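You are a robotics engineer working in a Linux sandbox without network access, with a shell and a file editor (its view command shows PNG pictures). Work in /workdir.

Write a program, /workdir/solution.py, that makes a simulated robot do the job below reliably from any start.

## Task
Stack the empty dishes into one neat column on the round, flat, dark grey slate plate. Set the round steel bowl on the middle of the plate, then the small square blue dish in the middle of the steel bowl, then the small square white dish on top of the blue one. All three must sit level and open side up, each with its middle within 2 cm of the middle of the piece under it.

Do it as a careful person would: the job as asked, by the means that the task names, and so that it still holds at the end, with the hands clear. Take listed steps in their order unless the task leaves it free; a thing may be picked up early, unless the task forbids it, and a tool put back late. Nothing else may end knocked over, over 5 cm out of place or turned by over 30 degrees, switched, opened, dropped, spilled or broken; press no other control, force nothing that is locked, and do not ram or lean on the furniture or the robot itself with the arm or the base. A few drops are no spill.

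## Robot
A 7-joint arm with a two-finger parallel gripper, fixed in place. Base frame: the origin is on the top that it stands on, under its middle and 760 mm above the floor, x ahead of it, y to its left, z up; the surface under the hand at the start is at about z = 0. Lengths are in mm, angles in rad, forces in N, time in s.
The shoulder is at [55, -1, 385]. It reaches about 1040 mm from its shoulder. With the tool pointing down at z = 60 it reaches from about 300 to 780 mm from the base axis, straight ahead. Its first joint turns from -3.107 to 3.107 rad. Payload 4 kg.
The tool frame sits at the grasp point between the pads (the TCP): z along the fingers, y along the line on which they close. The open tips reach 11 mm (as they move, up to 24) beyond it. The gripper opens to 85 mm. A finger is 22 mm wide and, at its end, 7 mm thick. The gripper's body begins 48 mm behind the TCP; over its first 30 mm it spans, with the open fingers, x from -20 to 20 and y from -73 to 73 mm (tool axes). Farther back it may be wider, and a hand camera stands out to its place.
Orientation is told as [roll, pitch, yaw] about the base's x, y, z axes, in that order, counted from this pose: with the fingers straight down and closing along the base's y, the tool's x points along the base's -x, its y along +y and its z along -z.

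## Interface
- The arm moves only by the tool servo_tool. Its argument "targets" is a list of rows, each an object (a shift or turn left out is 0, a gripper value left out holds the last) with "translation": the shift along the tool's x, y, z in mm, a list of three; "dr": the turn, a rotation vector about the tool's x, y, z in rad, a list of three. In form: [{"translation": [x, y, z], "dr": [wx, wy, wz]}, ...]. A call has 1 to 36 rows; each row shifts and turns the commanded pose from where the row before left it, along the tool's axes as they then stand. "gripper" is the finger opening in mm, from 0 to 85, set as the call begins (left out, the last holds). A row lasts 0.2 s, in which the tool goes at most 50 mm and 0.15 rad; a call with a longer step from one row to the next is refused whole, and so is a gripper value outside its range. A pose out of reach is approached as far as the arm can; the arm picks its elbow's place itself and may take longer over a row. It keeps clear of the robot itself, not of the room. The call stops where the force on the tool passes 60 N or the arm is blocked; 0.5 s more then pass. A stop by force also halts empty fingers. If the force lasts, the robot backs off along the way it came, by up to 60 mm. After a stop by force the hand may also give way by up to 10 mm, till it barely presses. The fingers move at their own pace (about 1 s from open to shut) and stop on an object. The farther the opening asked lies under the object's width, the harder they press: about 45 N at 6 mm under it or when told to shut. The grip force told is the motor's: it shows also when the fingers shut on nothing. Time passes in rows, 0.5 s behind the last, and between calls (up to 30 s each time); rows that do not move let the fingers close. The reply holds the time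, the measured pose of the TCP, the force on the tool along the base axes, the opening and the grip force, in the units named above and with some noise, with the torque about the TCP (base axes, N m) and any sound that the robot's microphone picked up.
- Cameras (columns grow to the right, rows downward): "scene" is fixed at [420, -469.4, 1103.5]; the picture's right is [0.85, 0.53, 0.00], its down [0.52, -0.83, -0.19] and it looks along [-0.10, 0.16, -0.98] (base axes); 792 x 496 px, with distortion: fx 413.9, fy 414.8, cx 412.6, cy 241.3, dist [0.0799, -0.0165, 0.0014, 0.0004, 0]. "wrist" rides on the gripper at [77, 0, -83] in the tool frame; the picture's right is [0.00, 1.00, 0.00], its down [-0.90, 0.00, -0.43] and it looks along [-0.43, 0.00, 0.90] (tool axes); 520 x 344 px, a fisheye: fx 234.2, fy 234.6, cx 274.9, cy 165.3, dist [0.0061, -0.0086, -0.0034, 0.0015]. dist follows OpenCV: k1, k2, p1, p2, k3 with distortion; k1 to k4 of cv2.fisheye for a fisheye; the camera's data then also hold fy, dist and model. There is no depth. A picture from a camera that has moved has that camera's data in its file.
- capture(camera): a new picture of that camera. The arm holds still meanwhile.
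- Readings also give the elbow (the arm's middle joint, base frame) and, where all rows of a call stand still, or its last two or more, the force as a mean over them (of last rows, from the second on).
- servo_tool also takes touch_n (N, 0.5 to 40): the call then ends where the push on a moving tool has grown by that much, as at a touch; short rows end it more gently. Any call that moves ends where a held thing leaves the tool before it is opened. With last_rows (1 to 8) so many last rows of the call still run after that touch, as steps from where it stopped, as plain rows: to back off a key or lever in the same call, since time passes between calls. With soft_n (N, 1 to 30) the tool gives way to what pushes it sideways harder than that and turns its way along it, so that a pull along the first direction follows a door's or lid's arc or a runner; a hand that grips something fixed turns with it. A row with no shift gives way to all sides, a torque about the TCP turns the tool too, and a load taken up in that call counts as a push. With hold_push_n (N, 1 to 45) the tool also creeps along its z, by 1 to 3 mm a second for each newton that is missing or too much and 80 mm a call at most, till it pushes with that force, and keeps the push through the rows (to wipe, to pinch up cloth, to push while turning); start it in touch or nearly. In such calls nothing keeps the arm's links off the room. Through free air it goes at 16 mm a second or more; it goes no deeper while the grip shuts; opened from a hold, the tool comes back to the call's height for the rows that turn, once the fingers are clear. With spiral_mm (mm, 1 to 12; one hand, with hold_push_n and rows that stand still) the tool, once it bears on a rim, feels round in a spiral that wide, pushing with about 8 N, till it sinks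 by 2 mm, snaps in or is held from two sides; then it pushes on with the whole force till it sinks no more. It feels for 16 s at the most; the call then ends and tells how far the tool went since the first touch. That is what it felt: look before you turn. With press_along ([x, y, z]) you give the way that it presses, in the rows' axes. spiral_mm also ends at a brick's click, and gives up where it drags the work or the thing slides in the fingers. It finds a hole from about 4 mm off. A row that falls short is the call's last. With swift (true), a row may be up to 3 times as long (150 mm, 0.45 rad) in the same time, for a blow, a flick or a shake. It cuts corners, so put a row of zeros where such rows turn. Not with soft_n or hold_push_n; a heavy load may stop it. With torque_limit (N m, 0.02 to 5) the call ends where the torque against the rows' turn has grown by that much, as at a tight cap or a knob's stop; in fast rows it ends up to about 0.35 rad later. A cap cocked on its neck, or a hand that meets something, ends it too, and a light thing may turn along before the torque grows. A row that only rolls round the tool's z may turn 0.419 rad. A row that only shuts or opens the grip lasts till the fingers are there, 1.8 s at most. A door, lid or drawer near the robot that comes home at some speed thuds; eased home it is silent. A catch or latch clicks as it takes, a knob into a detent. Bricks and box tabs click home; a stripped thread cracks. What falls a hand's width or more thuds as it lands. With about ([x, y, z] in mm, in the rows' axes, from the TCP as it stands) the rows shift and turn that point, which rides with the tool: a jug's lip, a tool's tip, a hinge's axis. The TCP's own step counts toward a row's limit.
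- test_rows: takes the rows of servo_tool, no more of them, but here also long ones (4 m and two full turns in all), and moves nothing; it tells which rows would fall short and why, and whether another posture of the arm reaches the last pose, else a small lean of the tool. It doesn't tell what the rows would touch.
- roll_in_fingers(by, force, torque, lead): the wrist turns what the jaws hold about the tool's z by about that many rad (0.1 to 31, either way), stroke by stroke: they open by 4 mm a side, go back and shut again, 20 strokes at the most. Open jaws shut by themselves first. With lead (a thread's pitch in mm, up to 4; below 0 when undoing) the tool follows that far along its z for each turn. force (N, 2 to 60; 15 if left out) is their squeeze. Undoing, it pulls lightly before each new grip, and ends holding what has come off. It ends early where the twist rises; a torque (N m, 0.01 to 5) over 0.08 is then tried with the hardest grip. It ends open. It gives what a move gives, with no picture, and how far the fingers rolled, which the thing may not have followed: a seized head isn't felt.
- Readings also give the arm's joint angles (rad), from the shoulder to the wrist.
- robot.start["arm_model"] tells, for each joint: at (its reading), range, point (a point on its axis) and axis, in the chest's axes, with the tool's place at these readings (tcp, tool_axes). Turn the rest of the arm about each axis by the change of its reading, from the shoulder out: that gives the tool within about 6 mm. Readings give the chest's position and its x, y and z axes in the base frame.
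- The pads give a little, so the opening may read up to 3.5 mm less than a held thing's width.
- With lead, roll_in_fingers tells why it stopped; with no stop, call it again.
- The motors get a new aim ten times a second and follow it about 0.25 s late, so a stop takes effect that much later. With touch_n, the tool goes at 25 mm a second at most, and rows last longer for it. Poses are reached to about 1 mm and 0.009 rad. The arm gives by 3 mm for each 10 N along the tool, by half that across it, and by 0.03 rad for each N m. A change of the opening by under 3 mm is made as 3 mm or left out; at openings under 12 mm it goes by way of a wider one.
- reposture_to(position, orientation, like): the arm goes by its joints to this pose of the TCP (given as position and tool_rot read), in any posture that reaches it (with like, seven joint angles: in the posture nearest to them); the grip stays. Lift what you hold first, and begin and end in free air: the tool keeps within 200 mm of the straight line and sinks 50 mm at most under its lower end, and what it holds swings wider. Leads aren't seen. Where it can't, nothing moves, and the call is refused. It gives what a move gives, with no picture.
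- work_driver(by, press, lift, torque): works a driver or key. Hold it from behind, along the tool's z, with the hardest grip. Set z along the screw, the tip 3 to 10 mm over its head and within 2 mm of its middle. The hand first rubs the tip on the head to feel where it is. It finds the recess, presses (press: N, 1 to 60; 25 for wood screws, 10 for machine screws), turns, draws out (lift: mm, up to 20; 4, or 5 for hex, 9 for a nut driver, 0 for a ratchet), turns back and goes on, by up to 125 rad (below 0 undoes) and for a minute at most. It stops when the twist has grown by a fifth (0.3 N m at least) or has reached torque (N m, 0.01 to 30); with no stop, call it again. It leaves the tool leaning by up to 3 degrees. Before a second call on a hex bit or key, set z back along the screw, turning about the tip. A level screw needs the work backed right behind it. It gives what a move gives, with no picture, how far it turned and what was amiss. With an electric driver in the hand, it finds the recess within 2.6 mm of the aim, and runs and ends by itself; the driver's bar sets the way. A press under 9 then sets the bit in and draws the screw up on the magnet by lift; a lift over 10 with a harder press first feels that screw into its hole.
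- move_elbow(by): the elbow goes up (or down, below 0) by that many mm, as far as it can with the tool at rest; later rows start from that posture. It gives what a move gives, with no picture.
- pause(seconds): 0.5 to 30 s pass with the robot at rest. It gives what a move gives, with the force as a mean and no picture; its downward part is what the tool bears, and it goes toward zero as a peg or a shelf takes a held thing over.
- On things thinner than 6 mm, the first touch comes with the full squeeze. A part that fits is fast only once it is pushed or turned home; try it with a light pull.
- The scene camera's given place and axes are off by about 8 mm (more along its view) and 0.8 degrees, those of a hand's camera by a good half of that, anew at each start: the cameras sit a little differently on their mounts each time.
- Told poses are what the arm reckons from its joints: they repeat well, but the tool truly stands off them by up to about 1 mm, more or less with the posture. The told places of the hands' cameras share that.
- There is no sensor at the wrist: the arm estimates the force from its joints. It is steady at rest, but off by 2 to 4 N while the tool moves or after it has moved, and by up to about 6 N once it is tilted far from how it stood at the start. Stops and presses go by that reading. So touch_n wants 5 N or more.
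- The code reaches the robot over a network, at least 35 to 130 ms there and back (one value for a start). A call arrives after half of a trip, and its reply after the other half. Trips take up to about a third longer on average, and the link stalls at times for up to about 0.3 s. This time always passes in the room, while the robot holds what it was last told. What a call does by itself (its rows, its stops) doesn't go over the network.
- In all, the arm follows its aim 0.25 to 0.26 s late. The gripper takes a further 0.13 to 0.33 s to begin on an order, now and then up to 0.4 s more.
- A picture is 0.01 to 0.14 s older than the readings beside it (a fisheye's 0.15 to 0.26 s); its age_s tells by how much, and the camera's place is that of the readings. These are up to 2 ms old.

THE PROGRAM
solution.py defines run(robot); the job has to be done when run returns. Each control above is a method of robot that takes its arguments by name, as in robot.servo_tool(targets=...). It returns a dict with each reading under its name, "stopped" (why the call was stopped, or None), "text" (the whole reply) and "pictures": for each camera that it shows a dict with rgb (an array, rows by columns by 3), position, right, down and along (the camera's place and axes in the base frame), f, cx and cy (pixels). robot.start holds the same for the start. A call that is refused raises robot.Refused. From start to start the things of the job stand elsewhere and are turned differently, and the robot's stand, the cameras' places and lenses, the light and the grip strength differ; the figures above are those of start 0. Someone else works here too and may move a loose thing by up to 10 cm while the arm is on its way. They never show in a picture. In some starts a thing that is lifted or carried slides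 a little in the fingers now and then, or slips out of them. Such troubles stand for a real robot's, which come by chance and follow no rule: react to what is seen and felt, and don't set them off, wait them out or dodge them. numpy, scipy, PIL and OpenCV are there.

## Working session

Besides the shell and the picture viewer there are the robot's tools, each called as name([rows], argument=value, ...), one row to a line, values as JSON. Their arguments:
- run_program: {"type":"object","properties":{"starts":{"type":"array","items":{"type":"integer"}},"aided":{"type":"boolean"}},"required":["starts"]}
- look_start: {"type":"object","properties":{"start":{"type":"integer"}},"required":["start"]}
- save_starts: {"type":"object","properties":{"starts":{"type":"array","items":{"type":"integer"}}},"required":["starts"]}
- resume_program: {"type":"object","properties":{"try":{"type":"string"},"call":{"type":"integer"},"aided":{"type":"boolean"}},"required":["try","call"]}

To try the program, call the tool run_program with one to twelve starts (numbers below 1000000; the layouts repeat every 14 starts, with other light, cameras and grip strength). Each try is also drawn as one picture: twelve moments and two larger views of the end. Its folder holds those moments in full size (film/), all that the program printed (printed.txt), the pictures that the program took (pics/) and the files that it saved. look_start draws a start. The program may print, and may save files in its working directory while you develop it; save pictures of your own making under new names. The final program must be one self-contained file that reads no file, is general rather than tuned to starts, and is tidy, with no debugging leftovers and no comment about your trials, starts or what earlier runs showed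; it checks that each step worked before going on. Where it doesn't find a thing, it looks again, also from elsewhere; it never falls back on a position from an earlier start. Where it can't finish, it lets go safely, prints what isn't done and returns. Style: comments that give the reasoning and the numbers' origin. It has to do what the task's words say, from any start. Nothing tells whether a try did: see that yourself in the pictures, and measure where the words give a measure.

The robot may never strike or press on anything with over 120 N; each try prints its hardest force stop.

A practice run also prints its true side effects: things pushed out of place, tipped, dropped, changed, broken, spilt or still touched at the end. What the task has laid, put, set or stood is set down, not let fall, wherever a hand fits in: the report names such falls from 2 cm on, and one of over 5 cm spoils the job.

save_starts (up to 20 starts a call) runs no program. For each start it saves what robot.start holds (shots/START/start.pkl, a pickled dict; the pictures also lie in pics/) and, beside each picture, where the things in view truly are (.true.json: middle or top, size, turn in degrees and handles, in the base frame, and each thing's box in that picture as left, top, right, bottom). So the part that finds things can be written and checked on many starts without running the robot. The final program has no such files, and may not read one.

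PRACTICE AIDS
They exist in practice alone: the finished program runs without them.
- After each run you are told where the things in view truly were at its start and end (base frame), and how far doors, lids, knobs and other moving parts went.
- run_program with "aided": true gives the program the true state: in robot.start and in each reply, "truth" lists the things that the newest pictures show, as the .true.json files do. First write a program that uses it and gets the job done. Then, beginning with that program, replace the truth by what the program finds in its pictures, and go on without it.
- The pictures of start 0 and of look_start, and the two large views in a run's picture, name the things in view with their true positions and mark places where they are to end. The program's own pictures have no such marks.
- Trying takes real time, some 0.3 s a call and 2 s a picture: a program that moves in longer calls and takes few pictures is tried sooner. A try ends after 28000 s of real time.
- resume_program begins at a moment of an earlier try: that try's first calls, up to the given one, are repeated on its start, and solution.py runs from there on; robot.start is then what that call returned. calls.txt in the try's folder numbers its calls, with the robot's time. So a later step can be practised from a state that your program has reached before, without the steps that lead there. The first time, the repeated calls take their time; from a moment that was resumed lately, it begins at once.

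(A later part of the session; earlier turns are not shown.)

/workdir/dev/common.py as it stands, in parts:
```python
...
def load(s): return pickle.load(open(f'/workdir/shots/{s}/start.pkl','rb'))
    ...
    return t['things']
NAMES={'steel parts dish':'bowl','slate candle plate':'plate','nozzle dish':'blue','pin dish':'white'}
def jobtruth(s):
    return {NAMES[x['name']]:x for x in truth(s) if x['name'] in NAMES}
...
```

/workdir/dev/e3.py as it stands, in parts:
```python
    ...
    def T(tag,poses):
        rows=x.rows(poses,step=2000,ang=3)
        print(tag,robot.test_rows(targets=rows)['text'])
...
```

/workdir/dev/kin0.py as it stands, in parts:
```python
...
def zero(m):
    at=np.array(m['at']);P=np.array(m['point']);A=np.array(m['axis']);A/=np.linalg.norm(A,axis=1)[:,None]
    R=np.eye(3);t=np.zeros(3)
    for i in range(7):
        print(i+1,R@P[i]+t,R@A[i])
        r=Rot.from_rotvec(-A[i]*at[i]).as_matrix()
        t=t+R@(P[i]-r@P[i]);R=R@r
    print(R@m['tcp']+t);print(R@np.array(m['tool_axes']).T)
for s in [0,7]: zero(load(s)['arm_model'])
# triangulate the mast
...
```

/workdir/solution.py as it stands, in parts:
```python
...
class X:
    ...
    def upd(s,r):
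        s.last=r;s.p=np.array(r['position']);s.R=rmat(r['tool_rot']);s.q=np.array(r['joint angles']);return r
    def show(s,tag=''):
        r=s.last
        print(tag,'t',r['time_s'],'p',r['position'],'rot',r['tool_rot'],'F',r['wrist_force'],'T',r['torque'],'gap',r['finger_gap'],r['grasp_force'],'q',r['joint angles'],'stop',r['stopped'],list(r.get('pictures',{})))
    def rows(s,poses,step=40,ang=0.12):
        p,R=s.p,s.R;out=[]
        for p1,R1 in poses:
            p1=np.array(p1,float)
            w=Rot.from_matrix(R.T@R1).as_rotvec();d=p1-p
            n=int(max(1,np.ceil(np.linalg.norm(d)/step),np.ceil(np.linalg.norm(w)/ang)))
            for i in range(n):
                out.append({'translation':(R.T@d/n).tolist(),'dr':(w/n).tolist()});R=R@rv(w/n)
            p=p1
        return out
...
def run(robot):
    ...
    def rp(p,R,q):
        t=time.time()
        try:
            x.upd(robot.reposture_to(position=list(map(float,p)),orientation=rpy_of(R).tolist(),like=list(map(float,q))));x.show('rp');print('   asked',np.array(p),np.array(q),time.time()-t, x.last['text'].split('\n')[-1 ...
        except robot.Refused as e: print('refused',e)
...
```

View /tmp/a.png

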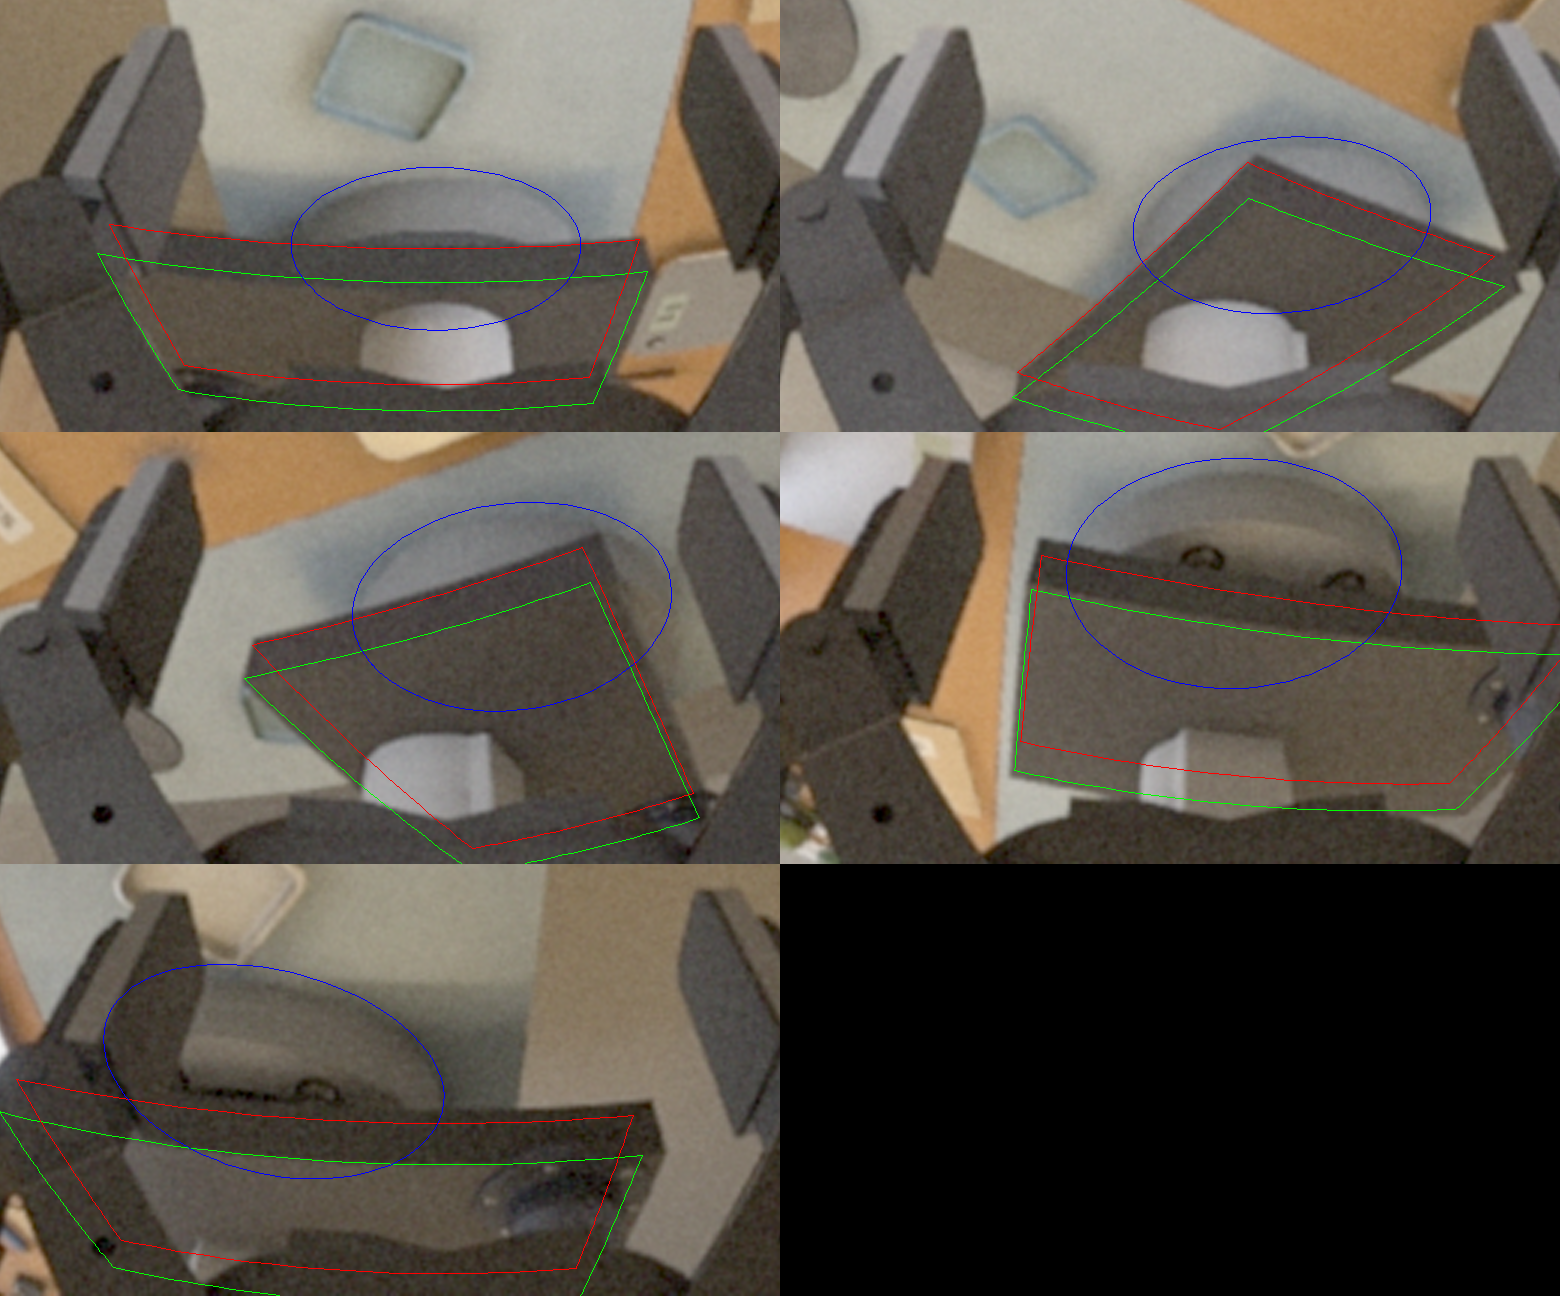

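```bash
cd /workdir/dev; cat > p0_head.py <<'EOF'
"""Stack the steel bowl, the blue dish and the white dish on the slate plate.

Lengths are in mm and angles in rad. A pose is a 4x4 matrix in the base frame;
a thing's own frame has its origin under its middle, with z up.
"""
from collections import namedtuple

import cv2
import numpy as np
from scipy.optimize import least_squares
from scipy.spatial.transform import Rotation

# The things, as measured: half the width over the rim, the radius of its
# corners (the same for a round thing), the rim's height, the height of the
# floor inside, and the wall's thickness and outward lean.
Shape = namedtuple("Shape", "half corner height floor wall flare")
SHAPES = {
    "plate": Shape(75.0, 75.0, 6.0, 6.0, 0.0, 0.0),
    "bowl": Shape(74.5, 74.5, 42.0, 13.0, 3.0, np.radians(21)),
    "blue": Shape(40.0, 10.0, 14.0, 4.0, 4.0, 0.0),
    "white": Shape(40.0, 10.0, 14.0, 4.0, 4.0, 0.0),
}
UNDER = {"bowl": "plate", "blue": "bowl", "white": "blue"}


class Trouble(Exception):
    """A step did not work out; the text says how."""


# ------------------------------------------------------------------ geometry

def rot(vector):
    """Rotation matrices from rotation vectors."""
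    return Rotation.from_rotvec(vector).as_matrix()


def rotvec(matrix):
    return Rotation.from_matrix(matrix).as_rotvec()


def frame(axes, origin):
    """Poses from rotation matrices and origins (either may be a stack)."""
    axes, origin = np.asarray(axes, float), np.asarray(origin, float)
    pose = np.zeros(np.broadcast_shapes(axes.shape[:-2], origin.shape[:-1]) + (4, 4))
    pose[..., :3, :3], pose[..., :3, 3], pose[..., 3, 3] = axes, origin, 1
    return pose


def upright(origin, yaw=0.0):
    return frame(rot(np.multiply.outer(yaw, [0, 0, 1.0])), origin)


def shift(x=0.0, y=0.0, z=0.0):
    return frame(np.eye(3), [x, y, z])


def apply(pose, points):
    """Points carried along by a pose, or by each of a stack of poses."""
    return points @ np.swapaxes(pose[..., :3, :3], -1, -2) + pose[..., None, :3, 3]


def wrap(angle, period=2 * np.pi):
    return (angle + period / 2) % period - period / 2


def yaw_of(pose):
    return np.arctan2(pose[..., 1, 0], pose[..., 0, 0])


def tilt_of(pose):
    return np.arccos(np.clip(pose[..., 2, 2], -1, 1))


def apart(a, b):
    """Level distance between two poses."""
    return np.linalg.norm(a[..., :2, 3] - b[..., :2, 3], axis=-1)


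def outside(xy, half, corner):
    """Signed distance from a square with round corners about the origin."""
    d = np.abs(xy) - (np.asarray(half) - corner)
    return np.linalg.norm(np.maximum(d, 0), axis=-1) + np.minimum(d.max(-1), 0) - corner


def outline(half, corner, count=96):
    """Evenly spaced points and outward normals of such a square."""
    flat = half - corner
    quarter = 2 * flat + corner * np.pi / 2
    side, s = np.divmod((np.arange(count) + 0.5) * 4 * quarter / count, quarter)
    angle = np.clip((s - flat) / corner, 0, np.pi / 2)
    normal = np.c_[np.cos(angle), np.sin(angle), np.zeros(count)]
    point = corner * normal
    point[:, 0] += np.minimum(flat, quarter - s)
    point[:, 1] += np.minimum(flat, s)
    turn = rot(np.outer(side * np.pi / 2, [0, 0, 1]))
    return np.einsum("nij,nj->ni", turn, point), np.einsum("nij,nj->ni", turn, normal)


EOF
cat > p2_plan.py <<'EOF'
# ------------------------------------------------------------------ planning

TIP = 24.0  # the shut fingers end this far beyond the TCP
# Balls (x, y, z, radius in the tool frame) that enclose the hand: its body,
# the fingers' links, the camera, the housing above it and the box opposite.
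HAND = np.array([
    [0, 0, -245, 45], [0, 0, -185, 43], [0, 0, -125, 42], [0, 0, -85, 38],
    [0, 38, -52, 23], [0, -38, -52, 23], [84, 0, -95, 22], [55, 0, -95, 16],
    [60, 30, -160, 22], [60, -30, -160, 22], [-52, 0, -100, 22]], float)
# The robot's stand, measured in pictures: a slab that overhangs a round foot,
# and a mast with a camera head, which the first joint must not swing through.
SLAB_MIDDLE, SLAB_HALF = np.array([19.0, 44.0, 86.0]), np.array([108.0, 173.0, 15.0])
FOOT_RADIUS = 106.0
MAST, MAST_RADIUS = np.array([-55.0, 152.0]), 36.0
MAST_HEAD = np.array([-15.0, 135.0, 790.0, 85.0])
# Changes of bearing above this lead round the stand and over other things.
WIDE_SWING = 1.2


def finger_balls(gap):
    """Balls along both fingers at an opening, in the tool frame."""
    return np.array([[x, side * (gap / 2 + r - 2), z, r] for side in (1, -1)
                     for x in (6, -6) for z, r in ((TIP - 6, 6), (2, 7), (-16, 11))], float)


def stand_distance(points):
    d = np.abs(points - SLAB_MIDDLE) - SLAB_HALF
    slab = np.linalg.norm(np.maximum(d, 0), axis=-1) + np.minimum(d.max(-1), 0)
    foot = np.maximum(np.linalg.norm(points[..., :2], axis=-1) - FOOT_RADIUS,
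                      points[..., 2] - SLAB_MIDDLE[2])
    mast = np.linalg.norm(points[..., :2] - MAST, axis=-1) - MAST_RADIUS
    mast = np.maximum(mast, SLAB_MIDDLE[2] - points[..., 2])
    head = np.linalg.norm(points - MAST_HEAD[:3], axis=-1) - MAST_HEAD[3]
    return np.minimum.reduce([slab, foot, mast, head])


def thing_distance(points, name, pose, hollow=False):
    """Distance from a thing: as a solid block, or (hollow) from its wall alone."""
    shape = SHAPES[name]
    local = (points - pose[:3, 3]) @ pose[:3, :3]
    above = local[..., 2] - shape.height
    side = outside(local[..., :2], shape.half, shape.corner)
    if hollow:
        side = side - np.minimum(above, 0) * np.tan(shape.flare)
        side = np.abs(side + shape.wall / 2) - shape.wall / 2
    return np.where((side > 0) & (above > 0), np.hypot(side, above), np.maximum(side, above))


class Arm:
    """The arm's kinematics; every method works on a stack of postures."""

    def __init__(self, start):
        model = start["arm_model"]
        chest = frame(np.transpose(start["chest axes"]), start["chest position"])
        self.at = np.array(model["at"])
        self.low, self.high = np.array(model["range"]).T
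        self.points = apply(chest, np.array(model["point"]))
        axes = np.array(model["axis"]) @ chest[:3, :3].T
        self.axes = axes / np.linalg.norm(axes, axis=1, keepdims=True)
        self.tool = chest @ frame(rot(rotvec(np.transpose(model["tool_axes"]))), model["tcp"])
        self.pivot = self.points[0, :2]
        self.hand_length = np.linalg.norm(self.tool[:3, 3] - self.points[5])

    def forward(self, q):
        """The joints' points and axes and the tool's pose."""
        turn, offset = np.tile(np.eye(3), (len(q), 1, 1)), np.zeros((len(q), 3))
        points, axes = np.empty((len(q), 7, 3)), np.empty((len(q), 7, 3))
        for j in range(7):
            points[:, j], axes[:, j] = turn @ self.points[j] + offset, turn @ self.axes[j]
            turn = turn @ rot(np.outer(q[:, j] - self.at[j], self.axes[j]))
            offset = points[:, j] - turn @ self.points[j]
        return points, axes, frame(turn, offset) @ self.tool

    def bearing(self, xy):
        """Angle about the first joint, with its jump placed at the mast."""
        d, mast = xy - self.pivot, MAST - self.pivot
        back = np.arctan2(mast[1], mast[0]) - np.pi
        return back + wrap(np.arctan2(d[..., 1], d[..., 0]) - back)

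    def solve(self, poses, q, steps, settle=0.0):
        """Damped least squares from q on; returns the postures and their misses.

        The spare freedom keeps joints off their ends and, with settle, the
        elbow up. A radian counts as 300 mm, the length of the hand.
        """
        for step in range(steps + 1):
            points, axes, tool = self.forward(q)
            error = np.c_[(poses[:, :3, 3] - tool[:, :3, 3]) / 300,
                          rotvec(poses[:, :3, :3] @ np.swapaxes(tool[:, :3, :3], 1, 2))]
            if step == steps:
                return q, 300 * np.linalg.norm(error, axis=1)
            jac_t = np.concatenate([np.cross(axes, tool[:, None, :3, 3] - points) / 300, axes], 2)
            jac = np.swapaxes(jac_t, 1, 2)
            pull = 0.15 * (np.exp((self.low - q) / 0.2) - np.exp((q - self.high) / 0.2))
            pull[:, 3] = 0
            pull[:, [2, 4]] -= settle * q[:, [2, 4]] * [1, 0.15]
            pull *= step < steps - 2
            error = error - np.einsum("nij,nj->ni", jac, pull)
            dq = pull + (jac_t @ np.linalg.solve(jac @ jac_t + 2e-4 * np.eye(6), error[..., None]))[..., 0]
            dq /= np.maximum(1, np.abs(dq).max(1, keepdims=True) / 0.3)
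            q = np.clip(q + dq, self.low + 0.03, self.high - 0.03)

    def natural(self, poses):
        """Elbow-up postures for tool poses, and their misses."""
        wrist = poses[:, :3, 3] - self.hand_length * poses[:, :3, 2]
        bearing = self.bearing(wrist[:, :2])
        q = np.tile([0, 0.7, 0, 1.7, 0, 0.7, 0.0], (len(poses), 1))
        q[:, 0] = np.maximum(bearing, self.low[0] + 0.3)
        q[:, 6] = wrap(yaw_of(poses) - bearing)
        q, _ = self.solve(poses, q, 24, settle=0.3)
        return self.solve(poses, q, 6)

    def track(self, paths, q):
        """Postures along paths (path, step, 4, 4) that begin at q, and the worst misses."""
        q = np.broadcast_to(q, (len(paths), 7))
        postures, worst = [], np.zeros(len(paths))
        for step in range(paths.shape[1]):
            q, miss = self.solve(paths[:, step], q, 4)
            postures.append(q)
            worst = np.maximum(worst, miss)
        return np.stack(postures, 1), worst

    def clearance(self, q, gap, solid=(), hollow=()):
        """Least distance of arm and hand from the table, the stand and things.

        solid and hollow list (name, pose). The fingers work within millimetres
        of the table and of hollow things, so they are given 8 mm of credit.
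        """
        points, axes, tool = self.forward(q)
        share = np.linspace(0.25, 1, 4)[:, None]
        shoulder, elbow, wrist = (points[:, j, None] for j in (1, 3, 5))
        fingers = finger_balls(gap)
        balls = np.concatenate([
            shoulder + share[1:] * (elbow - shoulder), elbow + share * (wrist - elbow),
            wrist + axes[:, 5, None] * [[45], [-45]],
            apply(tool, np.r_[HAND, fingers][:, :3])], 1)
        radii = np.r_[[55] * 3, [48] * 6, HAND[:, 3], fingers[:, 3]]
        credit = np.r_[np.zeros(len(radii) - len(fingers)), np.full(len(fingers), 8.0)]
        room = np.minimum(stand_distance(balls), balls[..., 2] + 3 * credit)
        column = np.linalg.norm(balls[:, 4:, :2] - self.pivot, axis=-1) - 50
        room[:, 4:] = np.minimum(room[:, 4:], np.maximum(column, balls[:, 4:, 2] - shoulder[..., 2] - 50))
        for name, pose in solid:
            room = np.minimum(room, thing_distance(balls, name, pose) + credit)
        for name, pose in hollow:
            room = np.minimum(room, thing_distance(balls, name, pose, True) + credit)
        return (room - radii).min(1)

    def strain(self, q, room):
        """Cost of postures: joints near their ends, a swung-out elbow, little room."""
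        margin = np.minimum(q - self.low, self.high - q)
        scale = np.array([0.25, 0.15, 0.3, 0.12, 0.3, 0.15, 0.4])
        cost = 6 * np.exp(-margin / scale).sum(1) + 0.3 * q[:, 2] ** 2 + 0.1 * q[:, 4] ** 2
        return np.where(room > 6, cost + 6 * np.exp(-np.maximum(room, 0) / 10), np.inf)

    def rate(self, poses, gap, solid=(), hollow=()):
        """Natural postures for tool poses and their costs (infinite: no way)."""
        q, miss = self.natural(poses)
        cost = self.strain(q, self.clearance(q, gap, solid, hollow))
        return q, np.where(miss < 1, cost, np.inf)


def pinch(shape, roll, side):
    """Tool pose, in a thing's frame, that pinches its wall on the +x side.

    The pads lie flat on the wall, so the thing hangs level. They may be rolled
    on it, which leans the hand along the wall for reach; side (+1 or -1) tells
    which finger is outside. The pads' (22 mm wide) lowest corner stays 2 mm
    over the floor, and the patch they cover is centred on the wall.
    """
    sin, cos = np.sin(shape.flare), np.cos(shape.flare)
    normal, down = side * np.array([cos, 0, -sin]), np.array([-sin, 0, -cos])
    axes = np.c_[np.cross(normal, down), normal, down] @ rot([0, roll, 0])
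    bite = 0.4 * (shape.height - shape.floor)
    height = shape.floor + 2 + (bite * np.cos(roll) + 11 * abs(np.sin(roll))) * cos
    radius = shape.half - shape.wall / 2 - (shape.height - height) * sin / cos
    return frame(axes, np.array([radius, 0, height]) - (TIP - bite) * axes[:, 2])


def along_wall(name, hold, length):
    """Shift in the tool frame that draws the fingers up along the pinched wall."""
    flare = SHAPES[name].flare
    return shift(*(length * hold[:3, :3] @ [np.sin(flare), 0, np.cos(flare)]))


def line(a, b, count):
    """Poses from a (left out) to b; both may be stacks. Steps are the last stack axis."""
    a, b = np.broadcast_arrays(a, b)
    turn = rotvec(np.swapaxes(a[..., :3, :3], -1, -2) @ b[..., :3, :3])
    return np.stack([frame(a[..., :3, :3] @ rot(s * turn), (1 - s) * a[..., :3, 3] + s * b[..., :3, 3])
                     for s in np.arange(1, count + 1) / count], -3)


def out_from_under(name, pose):
    """The nearest place from which a thing can rise past the stand's slab."""
    shape = SHAPES[name]
    radius = (shape.half - shape.corner) * np.sqrt(2) + shape.corner
    d = pose[:2, 3] - SLAB_MIDDLE[:2]
    away = d - np.clip(d, -SLAB_HALF[:2], SLAB_HALF[:2])
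    distance = max(np.linalg.norm(away), 1e-6)
    return shift(*(away / distance * max(0.0, radius + 12 - distance))) @ pose


def carry_paths(arm, start, goals, turns, height):
    """A held thing's poses from start to over each goal, turning by turns.

    It rises, follows an arc about the first joint and stays level. On a wide
    swing the arc keeps to 270 mm: clear of the stand, short of the desk's things.
    """
    ends = np.array([start[:2, 3], goals[:2, 3]])
    radius, bearing = np.linalg.norm(ends - arm.pivot, axis=1), arm.bearing(ends)
    swing = abs(bearing[1] - bearing[0])
    s = np.linspace(0, 1, 48 if swing > WIDE_SWING else 24)
    r, b = np.interp(s, [0, 1], radius), np.interp(s, [0, 1], bearing)
    if swing > WIDE_SWING:
        r += (270 - r) * np.minimum(1, swing * np.minimum(s, 1 - s) / 0.4)
    places = np.c_[arm.pivot + r[:, None] * np.c_[np.cos(b), np.sin(b)], np.full(len(s), height)]
    level = np.stack([upright(places, yaw_of(start) + s * turn) for turn in turns])
    return np.concatenate([line(start, level[:, 0], 4), level[:, 1:]], 1)


EOF
cat > t_plan.py <<'EOF'
exec(open('p0_head.py').read()+open('p2_plan.py').read())
from common import load,jobtruth
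import time
np.set_printoptions(precision=2,suppress=True,linewidth=160)
for s in range(14):
    arm=Arm(load(s));T={k:upright([v['centre'][0],v['centre'][1],0],np.radians(v['yaw'])) for k,v in jobtruth(s).items()}
    for name in ['bowl','blue','white']:
        t=time.time()
        sh=SHAPES[name]
        yaws=np.radians(np.arange(0,360,15 if name=='bowl' else 90))
        opts=[(y,r,sd) for y in yaws for r in np.radians(np.arange(-50,51,10)) for sd in (1,-1)]
        G=np.array([T[name]@upright([0,0,0],y)@pinch(sh,r,sd) for y,r,sd in opts])
        solid=[(k,v) for k,v in T.items() if k!=name]
        q,c=arm.rate(G,36 if name=='bowl' else 28,solid)
        q2,c2=arm.rate(G@shift(z=-110),36,solid)
        c=c+0.5*c2+np.array([(r/0.5)**2 for y,r,sd in opts])
        i=np.argmin(c)
        print(s,name,'n ok',np.isfinite(c).sum(),'cost %.2f'%c[i],np.degrees(opts[i][:2]),opts[i][2],q[i],'room %.0f'%arm.clearance(q[i:i+1],30,solid)[0],'%.1fs'%(time.time()-t))
EOF
python3 t_plan.py
```

```text
0 bowl n ok 181 cost 0.33 [60.  0.] -1 [-0.64  1.27  0.08  0.92  0.29  0.71  0.58] room 32 0.3s
0 blue n ok 43 cost 1.09 [180. -20.] 1 [-1.39  0.93  0.04  2.16  0.08  0.4   0.1 ] room 31 0.1s
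0 white n ok 27 cost 1.78 [180. -30.] -1 [-0.51  1.   -0.03  2.2  -0.08  0.47 -0.05] room 32 0.1s
1 bowl n ok 122 cost 0.47 [165.   0.] 1 [ 0.8   1.41 -0.03  0.57 -0.13  0.82 -1.17] room 32 0.4s
1 blue n ok 50 cost 0.68 [180. -10.] -1 [ 1.08  0.89 -0.02  2.13 -0.03  0.29 -0.12] room 31 0.1s
1 white n ok 48 cost 1.12 [180. -20.] -1 [ 0.59  0.93 -0.04  2.15 -0.08  0.4  -0.11] room 29 0.1s
2 bowl n ok 178 cost 0.33 [210.   0.] -1 [-0.57  1.29  0.08  0.88  0.29  0.75  0.55] room 32 0.3s
2 blue n ok 50 cost 0.96 [180. -20.] -1 [-1.35  0.94 -0.08  2.09 -0.17  0.44 -0.24] room 31 0.1s
2 white n ok 66 cost 0.44 [  0. -10.] -1 [-0.72  0.95 -0.02  1.84 -0.05  0.52 -0.19] room 31 0.1s
3 bowl n ok 299 cost 0.66 [ 90. -10.] -1 [-1.12  0.93 -0.01  2.1  -0.02  0.52 -1.17] room 33 0.4s
3 blue n ok 38 cost 0.47 [270.  10.] 1 [-0.74  1.3   0.03  0.8   0.11  0.91 -0.77] room 31 0.1s
3 white n ok 44 cost 0.39 [270.   0.] 1 [-1.06  1.32  0.    0.76 -0.    1.07 -0.58] room 30 0.1s
4 bowl n ok 154 cost 2.77 [165. -30.] 1 [-2.32  1.13  0.61  2.2   0.4   0.12  1.51] room 33 0.3s
4 blue n ok 68 cost 0.37 [0. 0.] -1 [ 0.3   0.92 -0.    1.92  0.    0.31 -0.44] room 30 0.1s
4 white n ok 66 cost 0.31 [180.   0.] 1 [ 0.04  1.02  0.    1.57 -0.    0.56 -0.  ] room 30 0.1s
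5 bowl n ok 36 cost 1.84 [240.  30.] -1 [ 0.92  1.55 -0.01  0.36 -0.06  0.6   0.77] room 33 0.4s
5 blue n ok 62 cost 0.44 [180.   0.] -1 [ 1.28  0.9  -0.    2.    0.    0.24 -0.55] room 30 0.1s
5 white n ok 50 cost 1.02 [  0. -20.] -1 [ 0.53  0.93 -0.05  2.13 -0.1   0.42 -0.14] room 31 0.1s
6 bowl n ok 125 cost 0.45 [195.   0.] -1 [0.05 1.39 0.03 0.63 0.1  0.77 1.23] room 32 0.4s
6 blue n ok 64 cost 0.56 [270. -10.] -1 [-0.27  0.91 -0.06  2.05 -0.1   0.34 -0.37] room 31 0.1s
6 white n ok 57 cost 0.59 [  0. -10.] 1 [0.29 0.9  0.08 2.07 0.13 0.31 0.52] room 31 0.1s
7 bowl n ok 264 cost 0.32 [240.   0.] -1 [0.34 1.13 0.12 1.29 0.4  0.63 0.02] room 32 0.3s
7 blue n ok 21 cost 2.25 [270. -30.] -1 [-0.13  1.01 -0.14  2.28 -0.23  0.35 -0.16] room 32 0.1s
7 white n ok 25 cost 3.06 [  0. -30.] -1 [-2.57  0.99  0.13  2.16  0.24  0.48  0.22] room 28 0.1s
8 bowl n ok 164 cost 0.35 [45.  0.] -1 [-0.65  1.3   0.06  0.85  0.22  0.7   0.84] room 32 0.3s
8 blue n ok 62 cost 0.58 [ 90. -10.] 1 [-1.32  0.9   0.06  2.06  0.1   0.34  0.38] room 31 0.1s
8 white n ok 52 cost 0.94 [  0. -20.] -1 [-0.88  0.94 -0.07  2.09 -0.15  0.45 -0.21] room 31 0.1s
9 bowl n ok 136 cost 0.40 [330.   0.] -1 [-0.7   1.36  0.04  0.7   0.15  0.75  1.08] room 32 0.3s
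9 blue n ok 56 cost 0.70 [180. -10.] -1 [-1.17  0.9  -0.1   2.12 -0.13  0.25 -0.58] room 31 0.1s
9 white n ok 47 cost 0.97 [180. -20.] -1 [-0.73  0.94 -0.11  2.1  -0.22  0.42 -0.32] room 31 0.1s
10 bowl n ok 109 cost 0.56 [30. 10.] -1 [0.85 1.41 0.01 0.57 0.01 0.75 1.11] room 33 0.4s
10 blue n ok 41 cost 1.18 [  0. -20.] -1 [ 0.04  0.94 -0.15  2.18 -0.25  0.32 -0.38] room 31 0.1s
10 white n ok 66 cost 0.44 [  0. -10.] 1 [0.63 0.94 0.02 1.85 0.05 0.52 0.18] room 31 0.1s
11 bowl n ok 20 cost 2.67 [195.  40.] 1 [ 0.77  1.58  0.05  0.38  0.18  0.42 -0.86] room 33 0.4s
11 blue n ok 70 cost 0.32 [180.   0.] 1 [ 0.81  1.    0.    1.61 -0.    0.53  0.41] room 30 0.1s
11 white n ok 63 cost 0.45 [ 90. -10.] -1 [ 1.16  0.94 -0.03  1.87 -0.09  0.49 -0.33] room 31 0.1s
12 bowl n ok 144 cost 0.38 [135.   0.] 1 [ 0.7   1.34 -0.04  0.74 -0.17  0.73 -1.01] room 32 0.3s
12 blue n ok 66 cost 0.39 [90.  0.] -1 [ 0.87  0.91 -0.    1.96  0.    0.27 -0.36] room 30 0.1s
12 white n ok 41 cost 1.12 [270. -20.] -1 [ 0.1   0.94 -0.15  2.16 -0.25  0.34 -0.38] room 31 0.1s
13 bowl n ok 319 cost 0.59 [240. -10.] -1 [-0.08  0.94 -0.01  2.05 -0.03  0.56 -1.19] room 33 0.3s
13 blue n ok 56 cost 0.33 [270.   0.] 1 [ 0.1   1.19  0.    1.07 -0.    0.88 -0.31] room 30 0.1s
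13 white n ok 19 cost 0.84 [180.  20.] 1 [ 0.06  1.37  0.05  0.68  0.2   0.81 -0.71] room 31 0.1s
```

```bash
cd /workdir/dev; cat > p3_drive.py <<'EOF'
# -------------------------------------------------------------------- moving

TOOL_DOWN = np.diag([-1.0, 1.0, -1.0])
STILL = {"translation": [0, 0, 0], "dr": [0, 0, 0]}
# Largest step (mm, rad) in a row of 0.2 s: with an empty hand, with a load,
# and when feeling for a touch.
BRISK, GENTLE, CREEP = (45.0, 0.14), (24.0, 0.09), (4.0, 0.03)


class Driver:
    """Moves the arm along planned poses and checks that it got there."""

    def __init__(self, robot):
        self.robot, self.arm = robot, Arm(robot.start)
        self.note(robot.start)

    def note(self, reply):
        axes = Rotation.from_euler("xyz", reply["tool_rot"]).as_matrix() @ TOOL_DOWN
        self.pose = frame(axes, reply["position"])
        self.q = np.array(reply["joint angles"])
        self.gap = reply["finger_gap"]
        return reply["stopped"]

    def rows(self, poses):
        steps = np.linalg.inv(np.concatenate([[self.pose], poses[:-1]])) @ poses
        return [{"translation": s[:3, 3].tolist(), "dr": rotvec(s[:3, :3]).tolist()} for s in steps]

    def legs(self, poses, pace):
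        """Evenly timed poses along a path, in legs of one call that start and end softly."""
        poses = np.concatenate([[self.pose], np.reshape(poses, (-1, 4, 4))])
        steps = np.linalg.inv(poses[:-1]) @ poses[1:]
        turns = rotvec(steps[:, :3, :3])
        spans = 1e-6 + np.maximum(np.linalg.norm(steps[:, :3, 3], axis=1) / pace[0],
                                  np.linalg.norm(turns, axis=1) / pace[1])
        clock = np.r_[0, np.cumsum(spans)]
        count = int(np.ceil(1.3 * clock[-1] / 33))
        rows = int(np.ceil(1.3 * clock[-1] / count))
        u = np.arange(1, rows + 1) / rows
        u -= 0.3 * np.sin(2 * np.pi * u) / (2 * np.pi)
        for leg in range(count):
            time = (leg + u) * clock[-1] / count
            i = np.clip(np.searchsorted(clock, time) - 1, 0, len(spans) - 1)
            part = ((time - clock[i]) / spans[i])[:, None]
            yield poses[i] @ frame(rot(part * turns[i]), part * steps[i, :3, 3])

    def can_follow(self, poses):
        """Ask the robot whether its own choice of postures gets along a path."""
        picks = np.unique(np.linspace(0, len(poses) - 1, 30).round().astype(int))
        return "short" not in self.robot.test_rows(targets=self.rows(poses[picks]))["text"]

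    def follow(self, poses, pace, **options):
        """Go along poses. Two still rows let the hand settle for a picture."""
        for leg in list(self.legs(poses, pace)):
            stopped = self.note(self.robot.servo_tool(targets=self.rows(leg) + [STILL] * 2, **options))
            if stopped:
                raise Trouble(stopped)
            miss = np.linalg.inv(self.pose) @ leg[-1]
            if np.linalg.norm(miss[:3, 3]) > 6 or np.linalg.norm(rotvec(miss[:3, :3])) > 0.05:
                raise Trouble("the arm fell short of a pose")

    def feel(self, goal, force):
        """Creep to goal, stopping at a touch; returns how far from goal it ended."""
        for leg in list(self.legs(goal, CREEP)):
            if self.note(self.robot.servo_tool(targets=self.rows(leg), touch_n=force)):
                break
        return np.linalg.norm(goal[:3, 3] - self.pose[:3, 3])

    def grip(self, gap):
        self.note(self.robot.servo_tool(targets=[STILL], gripper=gap))

    def reposture(self, q):
        pose = self.arm.forward(q[None])[2][0]
        angles = Rotation.from_matrix(pose[:3, :3] @ TOOL_DOWN).as_euler("xyz")
        try:
            stopped = self.note(self.robot.reposture_to(
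                position=pose[:3, 3].tolist(), orientation=angles.tolist(), like=q.tolist()))
        except self.robot.Refused as refusal:
            raise Trouble(str(refusal))
        if stopped:
            raise Trouble(stopped)

    def travel(self, goal, gap, things):
        """Take the empty hand to the posture goal, clear of the stand and things.

        The way is straight in the joints, which also unwinds the wrist: direct
        if there is room, else raised at both ends, and on a wide swing with the
        arm tucked in high and close to the stand.
        """
        arm, ends = self.arm, np.array([self.q, goal])
        poses = arm.forward(ends)[2]
        lifted = poses.copy()
        lifted[:, 2, 3] = np.maximum(poses[:, 2, 3], 220)
        raised = arm.solve(lifted, ends, 12)[0]
        tucked = np.array([[q[0], 0.1, 0, 2.1, 0, 0.95, q[6]] for q in ends])
        ways = [[], list(raised), [raised[0], *tucked, raised[1]]]
        if abs(ends[1, 0] - ends[0, 0]) > WIDE_SWING:
            ways = ways[2:]
        best = None
        for vias in ways:
            stops = [ends[0], *vias, ends[1]]
            path = np.concatenate([np.linspace(a, b, 2 + int(np.abs(b - a).max() / 0.06))[1:]
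                                   for a, b in zip(stops, stops[1:])])
            room = arm.clearance(path, gap, things)
            spare = room.min() - min(30, room[0] - 3, room[-1] - 3)
            if best is None or spare > best[0]:
                best = spare, path, room.min()
            if spare >= 0:
                break
        _, path, room = best
        if room < 3:
            raise Trouble("no clear way for the arm")
        poses = arm.forward(path)[2]
        if self.can_follow(poses):
            self.follow(poses, BRISK, gripper=gap)
        else:
            self.grip(gap)
            for q in path[::-8][::-1]:
                self.reposture(q)
        # The robot picks its elbow itself; set it right where it has strayed.
        if np.abs(self.q - goal)[[0, 2, 6]].max() > 0.7:
            self.reposture(goal)


EOF
cat > p4_task_aided.py <<'EOF'
# ------------------------------------------------------------------- the job
import pickle
NAMES={'steel parts dish':'bowl','slate candle plate':'plate','nozzle dish':'blue','pin dish':'white'}
LOOK_BACK = 110.0
OPENING = {"bowl": 38.0, "blue": 28.0, "white": 28.0}
RELEASE = {"bowl": 30.0, "blue": 18.0, "white": 18.0}


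class Job:
    def __init__(self, robot):
        self.robot, self.hand = robot, Driver(robot)
        self.arm = self.hand.arm
        self.at = {}
        self.n = 0
        self.truth(robot.start)

    def truth(self, reply):
        out = {}
        for x in reply["truth"]:
            if x["name"] in NAMES:
                k = NAMES[x["name"]]
                out[k] = upright(np.array(x["centre"]) - [0, 0, SHAPES[k].height / 2], np.radians(x["yaw"]))
                if k in self.at and apart(out[k], self.at[k]) > 3 and k != getattr(self, "held", None):
                    print("   MOVED", k, self.at[k][:3, 3], out[k][:3, 3], x["tilt"])
                self.at[k] = out[k]
                self.info = {**getattr(self, "info", {}), k: x}
        return out

    def snap(self, tag, cam="wrist"):
        r = self.robot.capture(camera=cam)
        self.n += 1
        pickle.dump(dict(pic=r["pictures"][cam], truth=r["truth"], pose=self.hand.pose, gap=self.hand.gap, tag=tag, held=getattr(self, "held", None)),
                    open(f"snap_{self.n:02d}_{tag}.pkl", "wb"))
        return self.truth(r)

    def others(self, *but):
        return [(k, v) for k, v in self.at.items() if k not in but]

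    def view(self, point, height, heading):
        """Posture from which the wrist camera looks down on point."""
        bearing = self.arm.bearing(point[:2])
        options = [(lean, turn) for lean in np.radians([0, 15, -15, 30, -30, 45]) for turn in (0, 0.4, -0.4)]
        poses = np.array([upright(point, bearing) @ frame(rot([0, -lean, 0]), [0, 0, 0])
                          @ upright([0, 0, height], heading + turn) @ frame(rot([np.pi, 0, 0]), [0, 0, 0])
                          for lean, turn in options])
        q, cost = self.arm.rate(poses, 85, self.others())
        cost += [(lean / 0.3) ** 2 + turn ** 2 * 4 for lean, turn in options]
        if not np.isfinite(cost.min()):
            raise Trouble("no view")
        return q[np.argmin(cost)]

    def goal(self, name):
        under = UNDER[name]
        seat = SHAPES[under].height if name == "white" else SHAPES[under].floor
        return self.at[under] @ shift(z=seat)

    def plan_carry(self, name, start, hold, q):
        """hold: the thing's pose in the tool frame."""
        arm, goal = self.arm, self.goal(name)
        if name == "white":
            turns = wrap(yaw_of(goal) - yaw_of(start), np.pi / 2) + np.arange(-4, 5) * np.pi / 2
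        else:
            turns = np.radians(np.arange(-360, 361, 15))
        swing = np.diff(arm.bearing(np.array([start[:2, 3], goal[:2, 3]])))[0]
        turns = turns[np.abs(turns - swing) < 4]
        rest = self.others(name)
        low = max(v[2, 3] + SHAPES[k].height for k, v in rest) + 22
        to_tool = np.linalg.inv(hold)
        for height in ([125] if abs(swing) > WIDE_SWING else [low, 125]):
            over = carry_paths(arm, start, goal, turns, height)
            seats = upright(goal[:3, 3], yaw_of(start) + turns)
            paths = np.concatenate([over, line(over[:, -1], seats, 3)], 1)
            qs, miss = arm.track(paths @ to_tool, q)
            n = over.shape[1]
            room = arm.clearance(qs[:, :n].reshape(-1, 7), 5, rest).reshape(len(turns), n)
            shape = SHAPES[name]
            rim = outline(shape.half, shape.corner, 16)[0]
            body = apply(over, np.r_[rim, rim + [0, 0, shape.height]])
            room = np.minimum(room, stand_distance(body).min(-1) + 5)
            cost = arm.strain(qs[:, :n].reshape(-1, 7), room.ravel()).reshape(len(turns), n).max(1)
            nest = [(k, v) for k, v in rest if k == "bowl"]
            cost += arm.strain(qs[:, -1], arm.clearance(qs[:, -1], RELEASE[name], [(k, v) for k, v in rest if k in ("white",)], nest))
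            cost += 0.1 * (turns - swing) ** 2
            cost[miss > 1.5] = np.inf
            for i in np.argsort(cost)[:4]:
                if np.isfinite(cost[i]):
                    yield cost[i], over[i], seats[i], qs[i]

    def plan_pick(self, name):
        shape, pose = SHAPES[name], self.at[name]
        yaws = np.radians(np.arange(0, 360, 15 if name == "bowl" else 90))
        options = [(yaw, roll, side) for yaw in yaws for roll in np.radians(np.arange(-50, 51, 10)) for side in (1, -1)]
        facing = np.array([pose @ upright([0, 0, 0], yaw) for yaw, _, _ in options])
        holds = np.linalg.inv([pinch(shape, roll, side) for _, roll, side in options])
        grasps = facing @ np.linalg.inv(holds)
        rest = self.others(name)
        q, cost = self.arm.rate(grasps, OPENING[name], rest)
        looks, miss = self.arm.solve(grasps @ shift(z=-LOOK_BACK), q, 10)
        cost += 0.5 * self.arm.strain(looks, self.arm.clearance(looks, OPENING[name], rest))
        cost += [(roll / (0.5 if name == "bowl" else 0.35)) ** 2 for _, roll, _ in options]
        cost[miss > 1] = np.inf
        best = None
        for i in np.argsort(cost)[:8]:
            if not np.isfinite(cost[i]) or (best and cost[i] > best[0] - 0.8):
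                break
            free = shift(z=12) @ out_from_under(name, facing[i])
            q0 = self.arm.solve((free @ np.linalg.inv(holds[i]))[None], q[i][None], 10)[0][0]
            plan = next(self.plan_carry(name, free, holds[i], q0), None)
            if plan and (best is None or cost[i] + plan[0] < best[0]):
                best = cost[i] + plan[0], options[i], holds[i], looks[i], facing[i]
        if best is None:
            raise Trouble("no grip")
        print("  pick", name, "cost %.2f" % best[0], np.degrees(best[1][:2]), best[1][2], best[3])
        return best[2:]

    def move(self, name):
        hand = self.hand
        for _ in range(3):
            hold, look, facing = self.plan_pick(name)
            hand.travel(look, OPENING[name], self.others())
            before = self.at[name]
            self.snap("look_" + name)
            if apart(before, self.at[name]) < 15:
                break
        grasp = facing @ np.linalg.inv(hold)
        hand.follow(grasp @ along_wall(name, hold, 34 if name == "bowl" else 22), BRISK)
        print("  in", hand.feel(grasp, 8), hand.q)
        hand.grip(0)
        self.held = name
        print("  gap", hand.gap)
        free = shift(z=12) @ out_from_under(name, facing)
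        hand.follow(np.array([shift(z=12) @ grasp, free @ np.linalg.inv(hold)]), (10, 0.05))
        self.snap("lifted_" + name)
        print("  lifted", hand.gap, self.info[name], "expected", (hand.pose @ hold)[:3, 3])
        for cost, over, seat, qs in self.plan_carry(name, upright((hand.pose @ hold)[:3, 3], yaw_of(hand.pose @ hold)), hold, hand.q):
            if hand.can_follow(np.concatenate([over, [seat]]) @ np.linalg.inv(hold)):
                break
            print("  robot refuses carry")
        else:
            raise Trouble("no carry")
        print("  carry cost %.2f" % cost, qs[-1], "z", over[-1, 2, 3])
        hand.follow(over @ np.linalg.inv(hold), GENTLE)
        self.snap("over_" + name)
        print("  over", hand.gap, hand.q, self.info[name], "expected", (hand.pose @ hold)[:3, 3])
        keep = hand.pose
        back = -hand.pose[:3, 0] * [1, 1, 0]
        spy = shift(*(50 * back / np.linalg.norm(back) + [0, 0, 30])) @ keep
        if hand.can_follow(spy[None]):
            hand.follow(spy, GENTLE)
            self.snap("spy_" + name)
            hand.follow(keep, GENTLE)
        self.snap("scene_" + name, "scene")
        off = np.r_[self.at[name][:2, 3] - (hand.pose @ hold)[:2, 3], 0]
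        seat = shift(*(np.r_[self.goal(name)[:2, 3] - seat[:2, 3], 0] - off)) @ seat
        tool = seat @ np.linalg.inv(hold)
        hand.follow(np.array([shift(z=over[-1, 2, 3] - seat[2, 3]) @ tool, shift(z=14) @ tool]), (15, 0.05))
        print("  down", hand.feel(shift(z=-8) @ tool, 6) - 8, hand.gap)
        hand.grip(RELEASE[name])
        self.held = None
        self.at[name] = seat
        here = hand.pose
        hand.follow(np.array([here @ along_wall(name, hold, 30), here @ shift(z=-LOOK_BACK)]), GENTLE)
        self.snap("after_" + name)
        print("  after", self.info[name])

    def run(self):
        hand = self.hand
        if hand.pose[2, 3] < 300:
            hand.follow(shift(z=300 - hand.pose[2, 3]) @ hand.pose, BRISK)
        for height, heading in [(240, 1.5), (130, 0), (170, -1.5)]:
            hand.travel(self.view(self.at["plate"][:3, 3], height, heading), 85, self.others())
            self.snap("calib")
        for name in UNDER:
            for attempt in range(3):
                try:
                    self.move(name)
                    break
                except Trouble as t:
                    print("TROUBLE", t, hand.gap, hand.pose[:3, 3])
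                    self.held = None
                    self.snap("trouble")
                    hand.grip(30)
                    hand.follow(shift(z=80) @ hand.pose, GENTLE)
                    self.snap("trouble_scene", "scene")
                    print(self.info)
        hand.travel(self.view(self.at["plate"][:3, 3], 200, 0), 85, self.others())
        self.snap("final")
        for k, v in self.info.items():
            print("END", k, v["centre"], v["yaw"], v["tilt"])


def run(robot):
    np.set_printoptions(precision=2, suppress=True, linewidth=160)
    Job(robot).run()
EOF
sed -i 's/scale = np.array(\[0.25, 0.15, 0.3, 0.12, 0.3, 0.15, 0.4\])/scale = np.array([0.2, 0.15, 0.3, 0.1, 0.3, 0.15, 0.4])/' p2_plan.py
cat p0_head.py p2_plan.py p3_drive.py p4_task_aided.py > ../solution.py
cat > sim.py <<'EOF'
"""Kinematic stand-in for the robot, to shake out plain bugs before a real try."""
import sys,numpy as np,pickle,os
from common import load,truth
src=open('/workdir/solution.py').read();G={};exec(src,G)
globals().update({k:G[k] for k in ['Arm','frame','rot','Rotation','TOOL_DOWN','upright','yaw_of','SHAPES']})
NAMES={'steel parts dish':'bowl','slate candle plate':'plate','nozzle dish':'blue','pin dish':'white'}
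class Fake:
    class Refused(Exception): pass
    def __init__(s,n):
        s.start=load(n);s.arm=Arm(s.start);s.q=np.array(s.start['joint angles']);s.gap=85;s.t=0
        s.pose=s.arm.forward(s.q[None])[2][0];s.held=None
        s.th={x['name']:upright(x['centre'],np.radians(x['yaw'])) for x in truth(n) if x['name'] in NAMES}
        s.start['truth']=s.tr()
    def tr(s): return [dict(name=k,centre=list(v[:3,3].round(1)),yaw=float(np.degrees(yaw_of(v)).round()),tilt=0) for k,v in s.th.items()]
    def reply(s,stop=None):
        if s.held: s.th[s.held[0]]=s.pose@s.held[1]
        return {'stopped':stop,'position':s.pose[:3,3],'tool_rot':Rotation.from_matrix(s.pose[:3,:3]@TOOL_DOWN).as_euler('xyz'),'joint angles':s.q,'finger_gap':s.gap,'truth':s.tr()}
    def test_rows(s,targets): return {'text':'every row is in reach'}
    def servo_tool(s,targets,gripper=None,touch_n=None):
        assert len(targets)<=36
        if gripper is not None:
            s.gap=gripper;s.held=None
            if gripper==0:
                k=min(s.th,key=lambda k:np.linalg.norm(s.th[k][:3,3]-s.pose[:3,3]));s.held=k,np.linalg.inv(s.pose)@s.th[k];s.gap=4
        for r in targets:
            assert np.linalg.norm(r['translation'])<=50 and np.linalg.norm(r['dr'])<=.15,r
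            s.pose=s.pose@frame(rot(r['dr']),r['translation']);s.q,m=s.arm.solve(s.pose[None],s.q[None],5);s.q=s.q[0];s.t+=.2
            if m[0]>3: print('MISS',m,s.q)
        s.t+=.5
        if touch_n and s.held: s.pose[2,3]+=8
        return s.reply()
    def reposture_to(s,position,orientation,like):
        print('reposture',s.q,np.array(like));s.q=np.array(like);s.pose=s.arm.forward(s.q[None])[2][0];return s.reply()
    def capture(s,camera): return {'pictures':{camera:None},'truth':s.tr()}
os.makedirs('/tmp/simout',exist_ok=True);os.chdir('/tmp/simout')
import time
for n in map(int,sys.argv[1:]):
    print('=====',n);t=time.time();f=Fake(n);G['run'](f);print('time',f.t,'cpu',time.time()-t)
EOF
python3 sim.py 0 1 2 3 4 5 6 7 8 9 10 11 12 13 2>&1 | grep -v -E "^  (gap|lifted|over|after|down|in)|END"
```

```text
===== 0
reposture [-1.42  0.75 -0.85  1.61  0.62  1.07  0.98] [-0.92  0.58 -0.    1.63  0.    0.93  1.5 ]
reposture [-0.44  0.81  0.79  1.72 -0.7   0.92 -0.9 ] [-0.92  0.69  0.    1.7  -0.    0.75 -1.5 ]
  pick bowl cost 0.68 [60.  0.] -1 [-0.59  1.05  0.08  1.08  0.29  0.78  0.56]
  carry cost 0.42 [-0.54  0.97 -0.01  1.76  0.73  0.58 -0.78] z 36.0
  pick blue cost 2.85 [180. -20.] 1 [-1.39  0.67  0.02  2.05  0.06  0.77  0.11]
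  carry cost 1.46 [-1.12  1.14 -0.26  1.26  0.25  1.13 -0.16] z 70.0
  pick white cost 4.14 [180. -30.] -1 [-0.51  0.75 -0.01  2.05 -0.06  0.86 -0.06]
  carry cost 1.44 [-0.97  1.26 -0.24  0.96  0.16  1.46 -0.21] z 70.0
time 93.00000000000057 cpu 2.8040144443511963
===== 1
reposture [ 1.22  0.9   0.83  1.54 -0.74  1.04 -0.93] [ 0.76  0.77  0.    1.52 -0.    0.85 -1.5 ]
  pick bowl cost 0.82 [135.   0.] -1 [0.97 1.14 0.03 0.87 0.13 0.8  1.14]
  carry cost 0.55 [ 1.17  0.95  0.11  1.85  0.86  0.35 -0.53] z 36.0
  pick blue cost 2.07 [180. -10.] -1 [ 1.08  0.62 -0.02  2.06 -0.03  0.63 -0.12]
  carry cost 1.45 [ 0.7   1.11 -0.18  1.25  0.12  0.95 -0.46] z 70.0
  pick white cost 2.40 [180. -20.] -1 [ 0.59  0.68 -0.02  2.04 -0.07  0.77 -0.12]
  carry cost 1.00 [ 0.68  1.21 -0.2   0.98  0.07  1.28 -0.39] z 70.0
time 85.50000000000048 cpu 3.726468324661255
===== 2
  pick bowl cost 0.61 [210.   0.] -1 [-0.52  1.06  0.08  1.05  0.29  0.82  0.53]
  carry cost 0.32 [-0.42  1.03  0.06  1.56  0.58  0.6  -0.41] z 36.0
  pick blue cost 2.77 [180. -10.] -1 [-1.31  0.58 -0.08  2.2  -0.07  0.53 -0.39]
  carry cost 1.72 [-0.8   1.18 -0.1   1.04  0.03  1.08 -0.43] z 70.0
  pick white cost 1.30 [0. 0.] -1 [-0.67  0.62 -0.    2.03  0.    0.49 -0.27]
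  carry cost 0.94 [-0.75  1.05 -0.06  1.31  0.07  0.79 -0.5 ] z 70.0
time 89.10000000000052 cpu 3.0791022777557373
===== 3
reposture [-0.53  0.56  0.82  1.87 -0.5   0.93  1.99] [-1.09  0.46 -0.    1.85  0.    0.83  1.5 ]
reposture [-0.55  0.71  0.81  1.94 -0.72  0.81 -0.82] [-1.09  0.59 -0.    1.92  0.    0.63 -1.5 ]
  pick bowl cost 1.82 [ 90. -10.] -1 [-1.12  0.71 -0.01  1.96 -0.01  0.88 -1.17]
  carry cost 1.28 [-0.97  1.13 -0.13  1.3   0.24  1.12 -1.04] z 36.0
  pick blue cost 2.16 [180.   0.] -1 [-0.73  1.3  -0.    0.43  0.    1.42  0.85]
  carry cost 1.63 [-1.11  0.87 -0.15  2.    0.39  0.31 -0.03] z 70.0
  pick white cost 1.40 [180.   0.] -1 [-0.98  1.13 -0.    0.81  0.    1.2   0.91]
  carry cost 1.04 [-1.11  0.83 -0.16  2.    0.36  0.34  0.01] z 70.0
time 88.70000000000053 cpu 4.32106351852417
===== 4
  pick bowl cost 3.36 [165. -20.] 1 [-2.51  0.73  0.35  2.08  0.41  0.6   1.65]
  carry cost 1.88 [0.26 0.99 0.31 1.95 0.08 0.63 1.46] z 125.0
  pick blue cost 3.05 [  0. -10.] -1 [ 0.22  0.78 -0.02  1.66 -0.07  0.87 -0.32]
  carry cost 3.00 [-0.03  0.85  0.32  2.31 -1.04  0.35  0.65] z 70.0
  pick white cost 2.62 [  0. -10.] -1 [ 0.16  0.97 -0.    1.21 -0.02  1.14 -0.12]
  carry cost 2.48 [-0.02  0.8   0.34  2.31 -0.95  0.38  0.56] z 70.0
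time 104.10000000000072 cpu 3.9589760303497314
===== 5
Traceback (most recent call last):
  File "/workdir/dev/sim.py", line 38, in <module>
    print('=====',n);t=time.time();f=Fake(n);G['run'](f);print('time',f.t,'cpu',time.time()-t)
                                             ~~~~~~~~^^^
  File "<string>", line 635, in run
  File "<string>", line 612, in run
  File "<string>", line 429, in travel
Trouble: no clear way for the arm
```

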